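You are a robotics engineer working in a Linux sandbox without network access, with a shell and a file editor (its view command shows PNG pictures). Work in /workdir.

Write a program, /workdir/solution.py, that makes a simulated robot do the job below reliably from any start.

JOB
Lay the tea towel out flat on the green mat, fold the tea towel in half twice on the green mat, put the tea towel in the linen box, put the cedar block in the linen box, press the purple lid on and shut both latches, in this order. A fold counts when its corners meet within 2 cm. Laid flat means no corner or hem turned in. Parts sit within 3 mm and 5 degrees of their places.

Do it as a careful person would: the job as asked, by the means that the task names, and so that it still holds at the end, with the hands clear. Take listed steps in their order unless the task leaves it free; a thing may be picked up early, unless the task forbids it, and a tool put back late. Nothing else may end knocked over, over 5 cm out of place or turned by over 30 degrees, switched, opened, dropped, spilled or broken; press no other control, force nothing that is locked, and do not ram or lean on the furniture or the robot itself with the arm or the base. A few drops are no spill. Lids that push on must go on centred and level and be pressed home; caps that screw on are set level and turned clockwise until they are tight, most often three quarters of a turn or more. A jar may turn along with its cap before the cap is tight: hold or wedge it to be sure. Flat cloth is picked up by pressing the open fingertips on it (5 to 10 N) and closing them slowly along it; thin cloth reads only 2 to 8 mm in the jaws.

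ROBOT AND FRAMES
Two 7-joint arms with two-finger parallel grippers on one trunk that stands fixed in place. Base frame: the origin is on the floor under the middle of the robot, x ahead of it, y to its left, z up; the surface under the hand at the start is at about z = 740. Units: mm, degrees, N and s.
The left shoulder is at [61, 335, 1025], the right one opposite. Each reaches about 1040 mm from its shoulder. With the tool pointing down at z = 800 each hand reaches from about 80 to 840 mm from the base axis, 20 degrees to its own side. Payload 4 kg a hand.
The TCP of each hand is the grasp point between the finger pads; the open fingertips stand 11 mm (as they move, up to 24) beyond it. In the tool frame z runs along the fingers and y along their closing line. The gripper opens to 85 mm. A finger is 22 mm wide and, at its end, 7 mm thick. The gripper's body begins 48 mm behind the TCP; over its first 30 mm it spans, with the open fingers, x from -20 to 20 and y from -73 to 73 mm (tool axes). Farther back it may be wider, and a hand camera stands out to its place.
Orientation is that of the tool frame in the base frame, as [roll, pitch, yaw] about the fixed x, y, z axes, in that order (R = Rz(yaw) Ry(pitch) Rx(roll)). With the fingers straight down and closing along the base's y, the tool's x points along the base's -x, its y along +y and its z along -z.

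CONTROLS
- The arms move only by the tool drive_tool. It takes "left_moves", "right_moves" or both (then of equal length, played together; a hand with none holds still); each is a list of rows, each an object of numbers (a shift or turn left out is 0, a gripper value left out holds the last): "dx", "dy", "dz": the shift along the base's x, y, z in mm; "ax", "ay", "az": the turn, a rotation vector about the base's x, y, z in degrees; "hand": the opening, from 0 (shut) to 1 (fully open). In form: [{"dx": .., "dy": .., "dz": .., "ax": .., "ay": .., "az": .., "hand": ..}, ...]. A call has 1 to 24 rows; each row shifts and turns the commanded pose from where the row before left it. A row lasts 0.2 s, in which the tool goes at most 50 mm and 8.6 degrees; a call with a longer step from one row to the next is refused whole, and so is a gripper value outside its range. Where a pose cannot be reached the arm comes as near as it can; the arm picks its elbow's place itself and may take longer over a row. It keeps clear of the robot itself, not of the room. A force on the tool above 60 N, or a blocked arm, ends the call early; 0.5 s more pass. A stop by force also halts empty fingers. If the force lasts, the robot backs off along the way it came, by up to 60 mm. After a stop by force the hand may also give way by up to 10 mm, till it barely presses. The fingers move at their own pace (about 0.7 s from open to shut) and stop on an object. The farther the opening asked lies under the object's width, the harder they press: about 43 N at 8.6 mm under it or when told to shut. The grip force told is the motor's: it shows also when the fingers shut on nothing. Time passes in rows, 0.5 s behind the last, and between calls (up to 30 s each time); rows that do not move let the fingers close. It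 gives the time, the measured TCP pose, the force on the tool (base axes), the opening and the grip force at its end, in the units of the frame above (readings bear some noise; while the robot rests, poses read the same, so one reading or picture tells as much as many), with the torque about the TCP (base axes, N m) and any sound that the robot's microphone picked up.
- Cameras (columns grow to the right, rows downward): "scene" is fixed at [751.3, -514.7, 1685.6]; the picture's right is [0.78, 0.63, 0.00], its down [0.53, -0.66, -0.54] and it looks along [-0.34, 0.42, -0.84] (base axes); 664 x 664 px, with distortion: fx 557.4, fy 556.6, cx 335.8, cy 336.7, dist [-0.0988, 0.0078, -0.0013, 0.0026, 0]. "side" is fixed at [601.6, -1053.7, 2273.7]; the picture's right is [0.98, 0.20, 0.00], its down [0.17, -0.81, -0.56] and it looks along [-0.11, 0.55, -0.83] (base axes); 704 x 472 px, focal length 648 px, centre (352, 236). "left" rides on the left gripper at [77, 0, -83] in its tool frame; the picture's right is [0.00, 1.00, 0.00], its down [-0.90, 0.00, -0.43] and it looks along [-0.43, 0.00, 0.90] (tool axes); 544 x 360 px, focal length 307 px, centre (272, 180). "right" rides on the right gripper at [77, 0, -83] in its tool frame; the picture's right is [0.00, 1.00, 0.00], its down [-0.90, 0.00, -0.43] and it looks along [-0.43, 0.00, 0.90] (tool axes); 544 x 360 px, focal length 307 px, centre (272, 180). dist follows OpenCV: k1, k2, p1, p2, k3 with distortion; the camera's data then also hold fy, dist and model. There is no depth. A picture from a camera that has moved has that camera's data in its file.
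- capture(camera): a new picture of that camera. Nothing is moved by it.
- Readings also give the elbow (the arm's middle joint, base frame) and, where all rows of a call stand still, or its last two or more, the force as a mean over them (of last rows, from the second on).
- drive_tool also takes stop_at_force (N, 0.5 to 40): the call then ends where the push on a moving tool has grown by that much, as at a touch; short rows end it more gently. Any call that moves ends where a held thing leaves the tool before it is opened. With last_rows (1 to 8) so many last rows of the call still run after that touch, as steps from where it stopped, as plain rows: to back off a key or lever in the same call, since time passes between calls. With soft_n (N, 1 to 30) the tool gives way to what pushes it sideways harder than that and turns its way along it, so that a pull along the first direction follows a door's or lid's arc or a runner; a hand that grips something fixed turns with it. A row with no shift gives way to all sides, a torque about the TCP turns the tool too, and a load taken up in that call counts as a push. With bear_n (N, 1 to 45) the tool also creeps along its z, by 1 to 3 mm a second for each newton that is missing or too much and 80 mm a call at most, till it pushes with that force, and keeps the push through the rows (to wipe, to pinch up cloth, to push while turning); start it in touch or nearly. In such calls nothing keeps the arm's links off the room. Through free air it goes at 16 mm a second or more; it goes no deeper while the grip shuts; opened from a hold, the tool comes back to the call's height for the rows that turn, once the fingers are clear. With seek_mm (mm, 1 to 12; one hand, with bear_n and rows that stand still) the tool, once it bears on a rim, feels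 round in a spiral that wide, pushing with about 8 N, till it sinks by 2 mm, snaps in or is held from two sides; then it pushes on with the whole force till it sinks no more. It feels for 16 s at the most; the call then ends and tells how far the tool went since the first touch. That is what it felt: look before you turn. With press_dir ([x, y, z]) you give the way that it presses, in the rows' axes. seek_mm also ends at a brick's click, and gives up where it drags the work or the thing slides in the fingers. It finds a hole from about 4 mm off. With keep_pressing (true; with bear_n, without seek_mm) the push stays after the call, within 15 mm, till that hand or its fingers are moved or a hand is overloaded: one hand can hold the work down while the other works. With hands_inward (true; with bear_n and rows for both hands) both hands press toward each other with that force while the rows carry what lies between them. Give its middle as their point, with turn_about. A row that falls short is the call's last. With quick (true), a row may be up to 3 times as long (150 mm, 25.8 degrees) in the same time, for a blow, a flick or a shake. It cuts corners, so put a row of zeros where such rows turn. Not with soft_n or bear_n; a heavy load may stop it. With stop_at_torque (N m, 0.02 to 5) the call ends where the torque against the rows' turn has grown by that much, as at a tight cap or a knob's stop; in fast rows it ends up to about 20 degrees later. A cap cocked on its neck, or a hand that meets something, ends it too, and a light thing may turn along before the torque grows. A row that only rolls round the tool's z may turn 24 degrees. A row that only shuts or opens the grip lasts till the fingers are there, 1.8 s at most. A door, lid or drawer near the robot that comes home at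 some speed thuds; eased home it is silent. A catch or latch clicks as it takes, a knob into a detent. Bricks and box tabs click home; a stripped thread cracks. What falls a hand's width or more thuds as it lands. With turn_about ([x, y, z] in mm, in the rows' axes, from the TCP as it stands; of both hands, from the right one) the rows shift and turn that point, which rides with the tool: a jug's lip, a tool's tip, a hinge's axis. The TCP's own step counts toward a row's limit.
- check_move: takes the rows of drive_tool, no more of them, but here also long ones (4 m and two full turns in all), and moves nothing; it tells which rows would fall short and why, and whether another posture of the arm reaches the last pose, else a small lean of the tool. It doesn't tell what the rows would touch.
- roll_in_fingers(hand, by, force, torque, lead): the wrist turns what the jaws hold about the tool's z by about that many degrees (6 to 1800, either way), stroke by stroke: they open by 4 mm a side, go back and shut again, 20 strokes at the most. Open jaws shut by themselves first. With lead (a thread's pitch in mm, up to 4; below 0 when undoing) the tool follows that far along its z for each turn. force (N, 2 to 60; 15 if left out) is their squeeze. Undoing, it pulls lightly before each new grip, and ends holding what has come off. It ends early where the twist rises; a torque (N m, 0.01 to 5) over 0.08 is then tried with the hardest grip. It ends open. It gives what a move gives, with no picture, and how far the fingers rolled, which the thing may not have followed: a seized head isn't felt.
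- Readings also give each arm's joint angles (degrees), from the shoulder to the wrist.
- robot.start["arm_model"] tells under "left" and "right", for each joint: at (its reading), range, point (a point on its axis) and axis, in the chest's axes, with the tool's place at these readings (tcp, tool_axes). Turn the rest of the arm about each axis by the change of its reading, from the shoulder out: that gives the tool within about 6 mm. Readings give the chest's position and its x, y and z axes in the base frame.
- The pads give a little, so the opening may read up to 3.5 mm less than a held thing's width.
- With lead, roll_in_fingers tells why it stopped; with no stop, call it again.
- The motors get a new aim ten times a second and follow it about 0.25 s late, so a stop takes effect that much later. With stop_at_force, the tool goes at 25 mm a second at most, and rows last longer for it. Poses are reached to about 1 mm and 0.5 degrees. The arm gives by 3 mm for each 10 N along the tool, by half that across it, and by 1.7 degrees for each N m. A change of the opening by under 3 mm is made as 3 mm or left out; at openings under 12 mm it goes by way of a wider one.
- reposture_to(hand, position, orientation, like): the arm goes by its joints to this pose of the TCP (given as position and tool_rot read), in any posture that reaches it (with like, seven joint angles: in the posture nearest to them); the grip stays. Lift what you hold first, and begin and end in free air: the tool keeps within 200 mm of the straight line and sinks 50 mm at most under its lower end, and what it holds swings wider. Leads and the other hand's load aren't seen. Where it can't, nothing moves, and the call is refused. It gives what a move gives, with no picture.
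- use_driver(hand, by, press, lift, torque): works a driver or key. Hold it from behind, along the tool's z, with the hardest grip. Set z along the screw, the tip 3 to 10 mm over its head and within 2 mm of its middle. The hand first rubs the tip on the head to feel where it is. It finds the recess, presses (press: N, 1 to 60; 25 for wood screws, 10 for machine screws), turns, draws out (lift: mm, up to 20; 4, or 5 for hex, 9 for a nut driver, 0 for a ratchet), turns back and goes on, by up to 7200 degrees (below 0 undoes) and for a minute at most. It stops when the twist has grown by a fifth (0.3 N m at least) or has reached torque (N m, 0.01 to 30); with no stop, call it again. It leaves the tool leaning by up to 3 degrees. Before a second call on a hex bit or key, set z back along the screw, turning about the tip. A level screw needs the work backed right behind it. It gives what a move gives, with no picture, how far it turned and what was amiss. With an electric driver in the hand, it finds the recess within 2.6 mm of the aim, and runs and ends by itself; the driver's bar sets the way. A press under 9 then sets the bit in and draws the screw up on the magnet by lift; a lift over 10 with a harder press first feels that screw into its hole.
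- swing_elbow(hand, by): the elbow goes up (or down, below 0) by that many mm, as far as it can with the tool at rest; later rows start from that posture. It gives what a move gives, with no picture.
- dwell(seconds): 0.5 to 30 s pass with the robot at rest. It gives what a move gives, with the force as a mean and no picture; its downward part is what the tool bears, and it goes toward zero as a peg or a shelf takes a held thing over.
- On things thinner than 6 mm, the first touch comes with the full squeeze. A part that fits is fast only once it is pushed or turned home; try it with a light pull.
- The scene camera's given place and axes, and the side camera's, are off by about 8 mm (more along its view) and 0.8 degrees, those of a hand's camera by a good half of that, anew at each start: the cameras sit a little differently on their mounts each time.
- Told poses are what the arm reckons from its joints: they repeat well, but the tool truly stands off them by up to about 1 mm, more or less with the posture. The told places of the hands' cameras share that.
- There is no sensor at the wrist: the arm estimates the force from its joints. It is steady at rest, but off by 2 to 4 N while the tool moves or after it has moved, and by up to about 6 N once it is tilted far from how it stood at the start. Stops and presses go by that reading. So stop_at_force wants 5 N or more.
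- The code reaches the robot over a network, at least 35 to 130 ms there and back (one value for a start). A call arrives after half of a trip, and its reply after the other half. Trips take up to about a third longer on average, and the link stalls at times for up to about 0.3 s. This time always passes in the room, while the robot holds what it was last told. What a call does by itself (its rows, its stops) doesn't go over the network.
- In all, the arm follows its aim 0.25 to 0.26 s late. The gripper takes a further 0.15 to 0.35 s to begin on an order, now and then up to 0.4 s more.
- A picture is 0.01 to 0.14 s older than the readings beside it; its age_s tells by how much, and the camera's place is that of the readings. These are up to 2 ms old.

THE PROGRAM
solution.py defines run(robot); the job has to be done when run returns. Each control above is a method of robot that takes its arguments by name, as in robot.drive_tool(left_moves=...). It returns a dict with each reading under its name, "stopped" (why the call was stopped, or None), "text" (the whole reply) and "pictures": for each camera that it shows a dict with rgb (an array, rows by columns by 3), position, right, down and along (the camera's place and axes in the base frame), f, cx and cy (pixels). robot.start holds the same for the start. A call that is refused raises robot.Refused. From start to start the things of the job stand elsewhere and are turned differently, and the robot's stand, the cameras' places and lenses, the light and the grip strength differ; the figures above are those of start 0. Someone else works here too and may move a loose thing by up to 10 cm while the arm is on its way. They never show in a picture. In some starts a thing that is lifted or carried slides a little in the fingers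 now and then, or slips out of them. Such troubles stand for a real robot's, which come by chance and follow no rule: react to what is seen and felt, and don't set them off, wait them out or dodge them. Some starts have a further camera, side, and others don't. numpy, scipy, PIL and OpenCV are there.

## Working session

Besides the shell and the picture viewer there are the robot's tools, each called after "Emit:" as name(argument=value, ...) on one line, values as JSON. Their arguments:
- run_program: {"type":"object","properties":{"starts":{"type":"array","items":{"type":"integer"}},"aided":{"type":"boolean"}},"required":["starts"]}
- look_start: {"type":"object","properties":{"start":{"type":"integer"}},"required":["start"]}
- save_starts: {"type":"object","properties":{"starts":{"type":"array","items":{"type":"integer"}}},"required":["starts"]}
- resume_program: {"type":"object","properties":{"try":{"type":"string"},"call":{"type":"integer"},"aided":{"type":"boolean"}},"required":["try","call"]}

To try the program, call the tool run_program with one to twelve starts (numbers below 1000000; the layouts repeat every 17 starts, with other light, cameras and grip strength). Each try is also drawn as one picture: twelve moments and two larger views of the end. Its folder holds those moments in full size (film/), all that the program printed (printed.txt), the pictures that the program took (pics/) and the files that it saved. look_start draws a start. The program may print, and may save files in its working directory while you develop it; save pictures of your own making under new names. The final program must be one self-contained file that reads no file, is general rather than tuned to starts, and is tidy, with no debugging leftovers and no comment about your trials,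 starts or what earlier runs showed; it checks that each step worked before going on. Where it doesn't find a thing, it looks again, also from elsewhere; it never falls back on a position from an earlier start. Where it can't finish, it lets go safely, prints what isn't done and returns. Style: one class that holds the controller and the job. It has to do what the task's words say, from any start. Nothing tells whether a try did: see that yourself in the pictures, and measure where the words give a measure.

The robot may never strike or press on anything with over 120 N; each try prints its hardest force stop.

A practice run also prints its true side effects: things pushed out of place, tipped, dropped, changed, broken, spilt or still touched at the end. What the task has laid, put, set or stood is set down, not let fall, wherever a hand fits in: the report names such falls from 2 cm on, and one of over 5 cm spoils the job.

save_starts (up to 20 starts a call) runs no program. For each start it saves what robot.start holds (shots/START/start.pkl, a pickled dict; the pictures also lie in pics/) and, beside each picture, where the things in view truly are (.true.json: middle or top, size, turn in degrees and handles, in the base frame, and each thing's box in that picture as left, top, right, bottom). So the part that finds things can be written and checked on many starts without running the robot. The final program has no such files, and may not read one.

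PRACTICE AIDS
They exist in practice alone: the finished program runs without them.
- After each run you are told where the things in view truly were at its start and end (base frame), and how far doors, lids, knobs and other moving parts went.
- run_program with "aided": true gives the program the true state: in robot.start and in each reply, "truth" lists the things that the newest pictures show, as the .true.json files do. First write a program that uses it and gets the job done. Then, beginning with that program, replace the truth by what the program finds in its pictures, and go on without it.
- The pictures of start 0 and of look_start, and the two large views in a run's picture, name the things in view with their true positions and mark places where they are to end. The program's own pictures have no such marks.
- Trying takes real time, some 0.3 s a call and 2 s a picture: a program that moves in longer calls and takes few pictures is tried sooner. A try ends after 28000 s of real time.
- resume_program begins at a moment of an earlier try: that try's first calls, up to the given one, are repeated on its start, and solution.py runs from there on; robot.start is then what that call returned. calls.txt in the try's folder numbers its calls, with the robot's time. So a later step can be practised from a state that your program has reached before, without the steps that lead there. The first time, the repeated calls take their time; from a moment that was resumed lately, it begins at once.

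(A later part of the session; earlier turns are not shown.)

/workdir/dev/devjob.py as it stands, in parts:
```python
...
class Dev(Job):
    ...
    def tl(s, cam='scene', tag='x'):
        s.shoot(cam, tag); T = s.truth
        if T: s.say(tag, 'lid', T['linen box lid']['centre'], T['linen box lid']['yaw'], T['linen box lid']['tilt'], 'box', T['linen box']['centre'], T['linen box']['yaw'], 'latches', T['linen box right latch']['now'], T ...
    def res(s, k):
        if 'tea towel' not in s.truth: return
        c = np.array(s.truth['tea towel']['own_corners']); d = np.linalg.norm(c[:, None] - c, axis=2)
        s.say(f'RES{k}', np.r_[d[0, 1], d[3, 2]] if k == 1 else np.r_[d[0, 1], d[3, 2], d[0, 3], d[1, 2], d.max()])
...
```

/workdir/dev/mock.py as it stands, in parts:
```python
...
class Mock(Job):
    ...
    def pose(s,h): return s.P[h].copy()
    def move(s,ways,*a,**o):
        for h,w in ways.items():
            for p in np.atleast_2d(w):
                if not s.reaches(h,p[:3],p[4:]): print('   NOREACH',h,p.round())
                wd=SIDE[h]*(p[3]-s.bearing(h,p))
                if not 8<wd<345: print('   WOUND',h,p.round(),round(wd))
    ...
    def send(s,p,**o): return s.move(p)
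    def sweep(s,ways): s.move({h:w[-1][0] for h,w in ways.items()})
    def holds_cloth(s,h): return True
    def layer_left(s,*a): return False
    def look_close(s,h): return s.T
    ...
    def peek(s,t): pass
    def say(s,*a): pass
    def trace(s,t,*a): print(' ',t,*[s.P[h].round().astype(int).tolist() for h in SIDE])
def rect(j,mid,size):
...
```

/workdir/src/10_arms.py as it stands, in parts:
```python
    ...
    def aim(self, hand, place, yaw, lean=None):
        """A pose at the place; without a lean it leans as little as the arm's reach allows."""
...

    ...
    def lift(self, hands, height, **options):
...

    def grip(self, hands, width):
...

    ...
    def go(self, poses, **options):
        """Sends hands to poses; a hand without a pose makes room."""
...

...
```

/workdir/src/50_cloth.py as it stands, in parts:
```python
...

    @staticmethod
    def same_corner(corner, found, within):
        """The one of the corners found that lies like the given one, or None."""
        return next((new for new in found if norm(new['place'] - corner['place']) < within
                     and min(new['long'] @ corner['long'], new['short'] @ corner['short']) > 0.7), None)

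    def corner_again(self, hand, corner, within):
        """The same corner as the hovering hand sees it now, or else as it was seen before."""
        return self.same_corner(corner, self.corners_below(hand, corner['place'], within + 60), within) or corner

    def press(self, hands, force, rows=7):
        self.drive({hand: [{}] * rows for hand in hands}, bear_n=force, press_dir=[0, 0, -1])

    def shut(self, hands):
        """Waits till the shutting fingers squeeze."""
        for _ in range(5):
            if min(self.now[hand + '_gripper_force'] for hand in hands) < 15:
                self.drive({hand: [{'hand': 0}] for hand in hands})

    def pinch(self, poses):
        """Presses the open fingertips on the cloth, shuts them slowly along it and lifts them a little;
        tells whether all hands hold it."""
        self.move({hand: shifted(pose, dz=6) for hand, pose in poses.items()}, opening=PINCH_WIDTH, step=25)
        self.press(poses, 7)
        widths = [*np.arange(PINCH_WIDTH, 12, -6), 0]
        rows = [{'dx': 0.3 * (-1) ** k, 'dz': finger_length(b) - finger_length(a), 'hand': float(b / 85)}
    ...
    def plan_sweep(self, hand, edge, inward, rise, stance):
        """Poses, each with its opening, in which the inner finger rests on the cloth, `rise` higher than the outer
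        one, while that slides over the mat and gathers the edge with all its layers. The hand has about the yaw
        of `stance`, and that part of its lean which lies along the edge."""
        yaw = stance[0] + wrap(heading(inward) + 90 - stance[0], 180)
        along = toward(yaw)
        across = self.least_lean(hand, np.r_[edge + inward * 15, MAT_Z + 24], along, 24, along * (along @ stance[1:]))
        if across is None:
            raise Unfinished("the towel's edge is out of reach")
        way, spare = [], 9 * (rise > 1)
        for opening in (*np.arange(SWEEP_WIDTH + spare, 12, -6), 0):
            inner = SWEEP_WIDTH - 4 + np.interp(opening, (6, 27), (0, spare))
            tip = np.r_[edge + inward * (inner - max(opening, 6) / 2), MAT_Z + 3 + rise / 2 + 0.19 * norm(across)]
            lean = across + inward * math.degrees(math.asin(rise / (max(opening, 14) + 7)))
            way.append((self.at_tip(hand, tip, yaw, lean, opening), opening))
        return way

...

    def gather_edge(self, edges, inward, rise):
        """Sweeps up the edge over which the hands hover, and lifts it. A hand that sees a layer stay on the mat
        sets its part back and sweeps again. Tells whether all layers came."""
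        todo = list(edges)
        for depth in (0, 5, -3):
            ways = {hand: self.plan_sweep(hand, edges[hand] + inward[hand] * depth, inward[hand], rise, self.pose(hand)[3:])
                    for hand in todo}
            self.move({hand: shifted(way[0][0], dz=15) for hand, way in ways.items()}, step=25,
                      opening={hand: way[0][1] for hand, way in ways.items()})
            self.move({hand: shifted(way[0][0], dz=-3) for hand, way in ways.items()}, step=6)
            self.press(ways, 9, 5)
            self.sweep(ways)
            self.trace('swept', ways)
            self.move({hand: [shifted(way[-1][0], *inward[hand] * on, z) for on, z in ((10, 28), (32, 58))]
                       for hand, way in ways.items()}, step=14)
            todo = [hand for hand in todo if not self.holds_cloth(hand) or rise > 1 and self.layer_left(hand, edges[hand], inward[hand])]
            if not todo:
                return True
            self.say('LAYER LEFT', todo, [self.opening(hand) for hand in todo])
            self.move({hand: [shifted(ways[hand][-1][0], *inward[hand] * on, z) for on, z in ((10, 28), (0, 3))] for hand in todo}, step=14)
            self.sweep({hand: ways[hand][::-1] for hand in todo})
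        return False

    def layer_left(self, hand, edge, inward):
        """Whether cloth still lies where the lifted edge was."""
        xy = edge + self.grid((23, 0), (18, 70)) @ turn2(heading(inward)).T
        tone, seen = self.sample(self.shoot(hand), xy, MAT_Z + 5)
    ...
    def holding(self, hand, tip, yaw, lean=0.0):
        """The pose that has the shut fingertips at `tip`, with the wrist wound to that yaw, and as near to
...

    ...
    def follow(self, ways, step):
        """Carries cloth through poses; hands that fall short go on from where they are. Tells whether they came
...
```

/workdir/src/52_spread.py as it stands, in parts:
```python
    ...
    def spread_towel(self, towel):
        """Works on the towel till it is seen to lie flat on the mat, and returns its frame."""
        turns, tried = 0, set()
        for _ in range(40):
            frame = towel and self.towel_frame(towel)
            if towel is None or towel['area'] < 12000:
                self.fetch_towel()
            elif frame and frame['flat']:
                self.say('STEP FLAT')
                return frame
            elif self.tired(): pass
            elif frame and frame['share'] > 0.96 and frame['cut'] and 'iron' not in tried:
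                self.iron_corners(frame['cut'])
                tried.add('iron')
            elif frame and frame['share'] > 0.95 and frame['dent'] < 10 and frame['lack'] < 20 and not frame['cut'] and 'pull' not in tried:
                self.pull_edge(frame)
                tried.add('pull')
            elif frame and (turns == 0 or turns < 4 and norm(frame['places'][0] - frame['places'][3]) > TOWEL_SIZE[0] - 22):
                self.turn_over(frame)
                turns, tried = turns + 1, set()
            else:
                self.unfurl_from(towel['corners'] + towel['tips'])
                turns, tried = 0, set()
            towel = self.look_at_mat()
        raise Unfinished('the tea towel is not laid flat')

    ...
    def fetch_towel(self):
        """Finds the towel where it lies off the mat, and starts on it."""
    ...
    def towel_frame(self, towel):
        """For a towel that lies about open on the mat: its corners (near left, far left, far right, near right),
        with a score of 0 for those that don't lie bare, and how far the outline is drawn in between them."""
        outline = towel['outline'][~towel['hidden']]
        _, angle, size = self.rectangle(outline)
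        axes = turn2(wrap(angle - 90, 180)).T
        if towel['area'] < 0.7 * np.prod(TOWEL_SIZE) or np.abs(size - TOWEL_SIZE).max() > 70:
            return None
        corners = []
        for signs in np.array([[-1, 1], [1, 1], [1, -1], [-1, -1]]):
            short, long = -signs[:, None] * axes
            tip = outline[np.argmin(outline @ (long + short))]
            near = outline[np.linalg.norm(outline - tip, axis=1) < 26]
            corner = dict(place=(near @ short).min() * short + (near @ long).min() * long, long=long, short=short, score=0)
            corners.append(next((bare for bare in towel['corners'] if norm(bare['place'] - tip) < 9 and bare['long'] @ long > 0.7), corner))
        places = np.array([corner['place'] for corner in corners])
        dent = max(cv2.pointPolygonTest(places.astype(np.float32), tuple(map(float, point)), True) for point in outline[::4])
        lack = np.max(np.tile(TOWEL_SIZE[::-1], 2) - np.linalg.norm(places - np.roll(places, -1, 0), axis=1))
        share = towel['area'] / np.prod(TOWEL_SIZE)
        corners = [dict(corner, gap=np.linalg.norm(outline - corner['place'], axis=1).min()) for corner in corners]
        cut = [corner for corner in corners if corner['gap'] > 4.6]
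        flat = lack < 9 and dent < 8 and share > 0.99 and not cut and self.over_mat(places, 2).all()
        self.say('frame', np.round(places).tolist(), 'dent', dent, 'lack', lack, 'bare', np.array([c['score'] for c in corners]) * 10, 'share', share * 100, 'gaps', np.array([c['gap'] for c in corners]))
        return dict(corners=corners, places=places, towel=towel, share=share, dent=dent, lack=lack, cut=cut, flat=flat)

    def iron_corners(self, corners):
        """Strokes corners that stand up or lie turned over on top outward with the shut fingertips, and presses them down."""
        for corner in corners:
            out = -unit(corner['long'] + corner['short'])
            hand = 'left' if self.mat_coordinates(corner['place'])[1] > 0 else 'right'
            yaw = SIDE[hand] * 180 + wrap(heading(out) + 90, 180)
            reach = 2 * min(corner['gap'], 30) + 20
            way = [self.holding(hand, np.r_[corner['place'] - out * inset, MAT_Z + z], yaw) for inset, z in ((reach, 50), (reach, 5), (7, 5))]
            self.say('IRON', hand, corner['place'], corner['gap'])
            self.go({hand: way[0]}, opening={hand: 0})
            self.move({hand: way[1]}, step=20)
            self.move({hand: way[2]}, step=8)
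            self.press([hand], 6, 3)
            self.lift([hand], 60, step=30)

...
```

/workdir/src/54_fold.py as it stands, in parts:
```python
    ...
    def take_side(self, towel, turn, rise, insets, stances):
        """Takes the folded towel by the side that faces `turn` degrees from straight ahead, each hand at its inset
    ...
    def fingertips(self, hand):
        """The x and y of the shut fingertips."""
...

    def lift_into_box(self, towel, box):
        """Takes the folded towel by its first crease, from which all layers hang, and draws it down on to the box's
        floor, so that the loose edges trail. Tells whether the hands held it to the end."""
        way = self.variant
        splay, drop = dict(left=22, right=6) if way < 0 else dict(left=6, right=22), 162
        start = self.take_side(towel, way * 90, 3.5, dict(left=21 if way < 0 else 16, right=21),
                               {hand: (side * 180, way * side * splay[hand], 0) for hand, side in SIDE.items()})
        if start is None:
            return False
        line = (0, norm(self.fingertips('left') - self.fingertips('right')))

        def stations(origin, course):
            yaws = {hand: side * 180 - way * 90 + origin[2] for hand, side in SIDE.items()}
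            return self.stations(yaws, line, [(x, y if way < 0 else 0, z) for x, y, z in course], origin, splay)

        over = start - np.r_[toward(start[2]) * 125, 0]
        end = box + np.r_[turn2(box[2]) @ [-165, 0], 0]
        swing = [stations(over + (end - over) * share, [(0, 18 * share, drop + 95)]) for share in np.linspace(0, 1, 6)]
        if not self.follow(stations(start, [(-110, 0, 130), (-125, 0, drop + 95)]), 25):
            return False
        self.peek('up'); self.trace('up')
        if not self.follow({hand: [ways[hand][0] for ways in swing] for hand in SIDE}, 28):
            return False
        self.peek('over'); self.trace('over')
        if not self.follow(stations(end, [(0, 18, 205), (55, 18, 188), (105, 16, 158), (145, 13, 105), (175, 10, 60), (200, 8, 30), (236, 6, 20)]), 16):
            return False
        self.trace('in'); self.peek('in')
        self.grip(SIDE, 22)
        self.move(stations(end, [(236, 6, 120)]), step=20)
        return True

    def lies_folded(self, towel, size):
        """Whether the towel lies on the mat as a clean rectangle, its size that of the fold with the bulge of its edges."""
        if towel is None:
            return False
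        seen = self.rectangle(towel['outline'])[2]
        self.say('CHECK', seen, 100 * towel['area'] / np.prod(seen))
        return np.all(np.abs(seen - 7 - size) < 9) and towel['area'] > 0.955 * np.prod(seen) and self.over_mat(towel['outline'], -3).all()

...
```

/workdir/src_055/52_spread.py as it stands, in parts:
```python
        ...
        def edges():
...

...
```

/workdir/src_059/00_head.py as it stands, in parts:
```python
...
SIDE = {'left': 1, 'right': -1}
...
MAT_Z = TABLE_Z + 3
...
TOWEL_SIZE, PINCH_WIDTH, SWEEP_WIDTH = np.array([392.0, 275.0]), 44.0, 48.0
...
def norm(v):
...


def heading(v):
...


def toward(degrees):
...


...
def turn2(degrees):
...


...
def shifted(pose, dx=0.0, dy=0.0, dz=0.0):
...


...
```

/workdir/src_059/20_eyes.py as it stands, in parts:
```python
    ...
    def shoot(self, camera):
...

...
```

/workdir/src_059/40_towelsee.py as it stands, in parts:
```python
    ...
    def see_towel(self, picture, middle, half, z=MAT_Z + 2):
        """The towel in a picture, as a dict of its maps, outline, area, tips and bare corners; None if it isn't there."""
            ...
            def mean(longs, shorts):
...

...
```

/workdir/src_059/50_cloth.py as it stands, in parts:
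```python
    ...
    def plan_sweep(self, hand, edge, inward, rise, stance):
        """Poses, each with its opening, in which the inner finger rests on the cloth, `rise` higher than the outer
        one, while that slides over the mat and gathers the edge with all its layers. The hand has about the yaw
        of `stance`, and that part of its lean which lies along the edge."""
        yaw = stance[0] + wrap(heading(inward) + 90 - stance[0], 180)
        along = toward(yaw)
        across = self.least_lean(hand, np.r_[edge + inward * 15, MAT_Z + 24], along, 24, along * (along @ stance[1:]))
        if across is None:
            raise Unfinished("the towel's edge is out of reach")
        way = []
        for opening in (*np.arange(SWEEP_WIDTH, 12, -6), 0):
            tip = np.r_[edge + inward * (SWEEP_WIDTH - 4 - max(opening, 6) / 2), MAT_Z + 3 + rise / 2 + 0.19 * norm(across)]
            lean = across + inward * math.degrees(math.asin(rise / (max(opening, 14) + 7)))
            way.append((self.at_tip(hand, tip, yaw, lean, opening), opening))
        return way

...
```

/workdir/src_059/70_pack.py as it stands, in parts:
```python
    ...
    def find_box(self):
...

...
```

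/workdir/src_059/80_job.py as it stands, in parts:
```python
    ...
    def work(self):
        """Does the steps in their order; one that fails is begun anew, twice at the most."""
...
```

View /workdir/v/a.png

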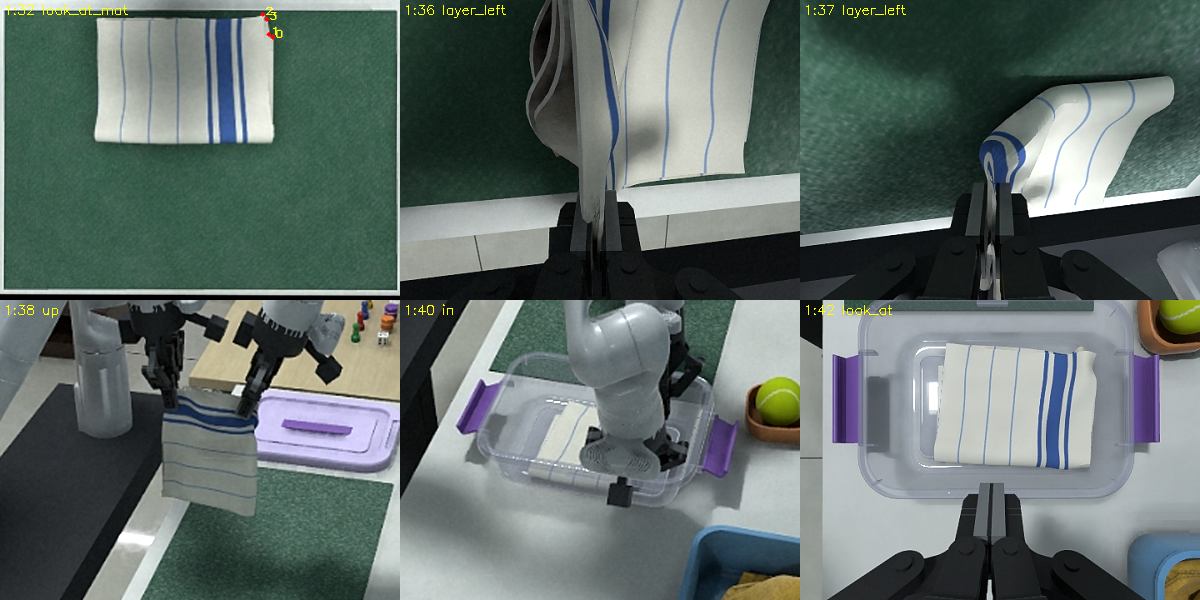

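```bash
cd /workdir && cp -r src src_060 && python3 - <<'E'
import re
def sub(f,a,b):
    t=open(f).read(); assert t.count(a)==1,(f,a,t.count(a)); open(f,'w').write(t.replace(a,b))
f='src/50_cloth.py'
sub(f,'''        way, spare = [], 9 * (rise > 1)
        for opening in (*np.arange(SWEEP_WIDTH + spare, 12, -6), 0):
            inner = SWEEP_WIDTH - 4 + np.interp(opening, (6, 27), (0, spare))
            tip = np.r_[edge + inward * (inner - max(opening, 6) / 2), MAT_Z + 3 + rise / 2 + 0.19 * norm(across)]
''','''        way = []
        for opening in (*np.arange(SWEEP_WIDTH, 12, -6), 0):
            tip = np.r_[edge + inward * (SWEEP_WIDTH - 4 - max(opening, 6) / 2), MAT_Z + 3 + rise / 2 + 0.19 * norm(across)]
''')
t=open(f).read(); a=t.index('    def gather_edge'); b=t.index('    def layer_left')
t=t[:a]+'''    def gather_edge(self, edges, inward, rise):
        """Sweeps up the edge over which the hands hover, and lifts it. Where a layer is seen to stay on the mat,
        they set the edge back and sweep again. Tells whether all layers came."""
        for depth in (0, 4, -3):
            ways = {hand: self.plan_sweep(hand, edge + inward[hand] * depth, inward[hand], rise, self.pose(hand)[3:])
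                    for hand, edge in edges.items()}

            def through(steps):
                return {hand: [shifted(way[-1][0], *inward[hand] * on, z) for on, z in steps] for hand, way in ways.items()}

            self.move({hand: shifted(way[0][0], dz=15) for hand, way in ways.items()}, opening=SWEEP_WIDTH, step=25)
            self.move({hand: shifted(way[0][0], dz=-3) for hand, way in ways.items()}, step=6)
            self.press(ways, 9, 5)
            self.sweep(ways)
            self.trace('swept', ways)
            self.move(through([(10, 28), (32, 58)]), step=14)
            if all([self.holds_cloth(hand) and not (rise > 1 and self.layer_left(hand, edge, inward[hand]))
                    for hand, edge in edges.items()]):
                return True
            self.say('LAYER LEFT', [self.opening(hand) for hand in SIDE])
            self.move(through([(10, 28), (0, 3)]), step=14)
            self.sweep({hand: way[::-1] for hand, way in ways.items()})
            self.peek('back')
        return False

'''+t[b:]
open(f,'w').write(t)
f='src/52_spread.py'
sub(f,'''            frame = towel and self.towel_frame(towel)
            if towel is None or towel['area'] < 12000:
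                self.fetch_towel()
            elif frame and frame['flat']:
                self.say('STEP FLAT')
                return frame
''','''            frame = towel and self.towel_frame(towel)
            if frame and frame['flat']:
                frame['cut'] = self.standing_corners(frame)
                if not frame['cut']:
                    self.say('STEP FLAT')
                    return frame
            if towel is None or towel['area'] < 12000:
                self.fetch_towel()
''')
sub(f,"turns < 4 and","turns < 6 and")
sub(f,'''            tip = outline[np.argmin(outline @ (long + short))]
            near = outline[np.linalg.norm(outline - tip, axis=1) < 26]
            corner = dict(place=(near @ short).min() * short + (near @ long).min() * long, long=long, short=short, score=0)
''','''            tip, place = self.square_corner(outline, long, short)
            corner = dict(place=place, long=long, short=short, score=0)
''')
sub(f,'''    def iron_corners(self, corners):
''','''    @staticmethod
    def square_corner(outline, long, short):
        """The tip of an outline from which its edges run these two ways, and the place where those edges meet."""
        tip = outline[np.argmin(outline @ (long + short))]
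        near = outline[np.linalg.norm(outline - tip, axis=1) < 26]
        return tip, (near @ short).min() * short + (near @ long).min() * long

    def standing_corners(self, frame):
        """The corners that stand up. Seen aslant from outside, such a corner is missing from the outline."""
        standing = []
        for pair, edge in (((1, 2), 'short'), ((0, 3), 'long')):
            corners = {hand: frame['corners'][k] for hand, k in zip(SIDE, pair)}
            self.send({hand: self.aim(hand, np.r_[corner['place'] - corner[edge] * 25, MAT_Z + 90], heading(corner[edge]))
                       for hand, corner in corners.items()}, opening=85)
            for hand, corner in corners.items():
                close = self.see_towel(self.shoot(hand), corner['place'] + 30 * (corner['long'] + corner['short']), (65, 65))
                if close is not None:
                    place = self.square_corner(close['outline'], corner['long'], corner['short'])[1]
                    gap = np.linalg.norm(close['outline'] - place, axis=1).min()
                    self.say('STAND', edge, hand, gap, place - corner['place'])
                    standing += [dict(corner, gap=gap)] * int(gap > 6)
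        return standing

    def iron_corners(self, corners):
''')
f='src/54_fold.py'
t=open(f).read(); a=t.index('    def lift_into_box'); b=t.index('    def lies_folded')
t=t[:a]+'''    def lift_into_box(self, towel, box):
        """Takes the folded towel by its hems, with all corners in the left hand, and draws it over the rim and down
        on to the box's floor. Tells whether the hands held it to the end."""
        splay = dict(left=6, right=22)
        start = self.take_side(towel, 90, 3.5, dict(left=14, right=21),
                               {hand: (side * 180, side * splay[hand], 0) for hand, side in SIDE.items()})
        if start is None:
            return False
        line = (0, norm(self.fingertips('left') - self.fingertips('right')))

        def stations(origin, course):
            yaws = {hand: side * 180 - 90 + origin[2] for hand, side in SIDE.items()}
            return self.stations(yaws, line, [(x, 0, z) for x, z in course], origin, splay)

        over = start - np.r_[toward(start[2]) * 125, 0]
        end = box + np.r_[turn2(box[2]) @ [-165, 0], 0]
        swing = [stations(over + (end - over) * share, [(0, 257)]) for share in np.linspace(0, 1, 6)]
        if not self.follow(stations(start, [(-110, 130), (-125, 257)]), 25):
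            return False
        self.peek('up'); self.trace('up')
        if not self.follow({hand: [ways[hand][0] for ways in swing] for hand in SIDE}, 28):
            return False
        self.peek('over'); self.trace('over')
        if not self.follow(stations(end, [(0, 205), (55, 188), (105, 158), (145, 105), (175, 60), (200, 30), (236, 20)]), 16):
            return False
        self.trace('in'); self.peek('in')
        self.grip(SIDE, 22)
        self.move(stations(end, [(236, 120)]), step=20)
        return True

'''+t[b:]
open(f,'w').write(t)
E
cat > dev/e61.py <<'E'
def run(robot):
    s = Dev(robot); s.limit = 400
    old = s.pack_block
    def pack_block():
        try:
            if not hasattr(s, 'ironed'):
                s.ironed = True
                box = s.places['box']; c = np.array(s.truth['tea towel']['own_corners']).mean(0)
                at = np.clip((c[:2] - box[:2]) @ turn2(box[2]) - [8, 6], (0, 0), (100, 62))
                way = [s.holding('left', np.r_[box[:2] + turn2(box[2]) @ (at + [on, 0]), MAT_Z + z], 90) for on, z in ((-42, 110), (-42, 13), (0, 12))]
                s.go({'left': way[0]}, opening={'left': 0})
                s.move({'left': way[1]}, step=20); s.move({'left': way[2]}, step=8); s.press(['left'], 6, 3); s.trace('ironed', ['left'])
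                s.lift(['left'], 100, step=30); s.find_box(); s.res(4); s.say('box', box, s.places['box'])
        except Unfinished as e: s.say('no iron', e)
        old()
    s.pack_block = pack_block
    try:
        s.work(); s.tl(); s.res(5)
    except Exception:
        import traceback; s.say(traceback.format_exc()[-600:])
E
./mk.sh e61; sed -n 1,200p dev/mock.py | head -90
```

```text
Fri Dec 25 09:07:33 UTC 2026
import sys; sys.path.insert(0,'/workdir/dev')
from off import *
class Mock(Job):
    def __init__(s,mat):
        Job.__init__(s,types.SimpleNamespace(start=pickle.load(open('/workdir/shots/0/start.pkl','rb')))); s.mat=np.array(mat,float); s.P={h:s.rest_pose(h) for h in SIDE}; s.log=[]; s.places['box']=s.mat+[35,-348,0]
    def pose(s,h): return s.P[h].copy()
    def move(s,ways,*a,**o):
        for h,w in ways.items():
            for p in np.atleast_2d(w):
                if not s.reaches(h,p[:3],p[4:]): print('   NOREACH',h,p.round())
                wd=SIDE[h]*(p[3]-s.bearing(h,p))
                if not 8<wd<345: print('   WOUND',h,p.round(),round(wd))
            s.P[h]=np.atleast_2d(w)[-1].astype(float)
        return True
    def drive(s,rows,**o): return True
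    def send(s,p,**o): return s.move(p)
    def sweep(s,ways): s.move({h:w[-1][0] for h,w in ways.items()})
    def holds_cloth(s,h): return True
    def layer_left(s,*a): return False
    def look_close(s,h): return s.T
    def corner_again(s,h,c,w): return c
    def draw_taut(s,l): return l
    def peek(s,t): pass
    def say(s,*a): pass
    def trace(s,t,*a): print(' ',t,*[s.P[h].round().astype(int).tolist() for h in SIDE])
def rect(j,mid,size):
    xy=j.grid(j.mat[:2],(230,290)); c=np.all(np.abs(xy-mid)<np.array(size)/2,axis=2); o=xy[c&~ndimage.binary_erosion(c)]
    return dict(xy=xy,cloth=c,outline=o,area=c.sum(),hidden=np.zeros(len(o),bool),corners=[])
if __name__=='__main__':
  for mat in ((390,-20,0),(390,30,0),(490,-20,0),(490,30,0)):
    j=Mock(mat); j.variant=1; print(mat); j.T=rect(j,j.mat[:2]+[-72,-17],(144,204)); print(j.lift_into_box(j.T,j.mat+[35,-348,0]))
    j=Mock(mat); j.trace=lambda *a:0; j.T=rect(j,j.mat[:2]+[0,-17],(284,204)); print(j.fold_sides(j.T))
    j=Mock(mat); j.trace=lambda *a:0; j.T=rect(j,j.mat[:2]+[-8,0],(276,394)); j.turn_over(j.towel_frame(j.T)); print(j.P['left'].round())
```

```bash
cd /workdir && cat >> dev/mock.py <<'E'
    j=Mock(mat); j.T=rect(j,j.mat[:2]+[-8,0],(276,394)); j.shoot=lambda h: print('   ',h,j.P[h].round()); j.see_towel=lambda *a: None; j.standing_corners(j.towel_frame(j.T))
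E
python3 dev/mock.py 2>&1 | cut -c1-150 | head -60
```

```text
(390, -20, 0)
  swept [258, 27, 773, 180, 6, -10] [377, 27, 774, -180, -22, -10]
  up [258, -61, 1024, 180, 6, 0] [377, -61, 1022, -180, -22, 0]
  over [260, -312, 1024, 90, 0, -6] [260, -431, 1022, -270, 0, 22]
  in [494, -309, 786, 90, 4, -13] [496, -431, 785, -270, 0, 22]
True
True
[485. 168. 885.  90.   0.   0.]
    left [544. 176. 833. 180.   0.   0.]
    right [ 544. -216.  833. -180.    0.    0.]
    left [245. 201. 833. 270.  -2.   1.]
    right [ 245. -241.  833. -270.   -4.   -2.]
(390, 30, 0)
  swept [258, 77, 773, 180, 6, -10] [377, 77, 774, -180, -22, -10]
  up [258, -11, 1024, 180, 6, 0] [377, -11, 1022, -180, -22, 0]
  over [260, -262, 1024, 90, 0, -6] [260, -381, 1022, -270, 0, 22]
  in [496, -261, 787, 90, 1, -8] [496, -381, 785, -270, 0, 22]
True
True
[485. 218. 885.  90.   0.   0.]
    left [544. 226. 833. 180.   0.   0.]
    right [ 544. -166.  833. -180.    0.    0.]
    left [245. 251. 833. 270.  -5.   2.]
    right [ 245. -191.  833. -270.    0.    0.]
(490, -20, 0)
  swept [358, 27, 773, 180, 6, -10] [477, 27, 774, -180, -22, -10]
  up [358, -61, 1024, 180, 6, 0] [477, -61, 1022, -180, -22, 0]
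  over [359, -309, 1023, 90, 3, -13] [360, -431, 1022, -270, 0, 22]
  in [591, -306, 785, 90, 13, -21] [596, -431, 785, -270, 0, 22]
True
True
[585. 168. 885.  90.   0.   0.]
    left [644. 176. 833. 180.   0.   0.]
    right [ 644. -216.  833. -180.    0.    0.]
    left [345. 201. 833. 270.   0.   0.]
    right [ 345. -241.  833. -270.    0.    0.]
(490, 30, 0)
  swept [358, 77, 773, 180, 6, -10] [477, 77, 774, -180, -22, -10]
  up [358, -11, 1024, 180, 6, 0] [477, -11, 1022, -180, -22, 0]
  over [360, -262, 1024, 90, 0, -6] [360, -381, 1022, -270, 0, 22]
  in [592, -258, 786, 90, 9, -16] [596, -381, 785, -270, 0, 22]
True
True
[585. 218. 885.  90.   0.   0.]
    left [644. 226. 833. 180.   0.   0.]
    right [ 644. -166.  833. -180.    0.    0.]
    left [345. 251. 833. 270.   0.   0.]
    right [ 345. -191.  833. -270.    0.    0.]
```

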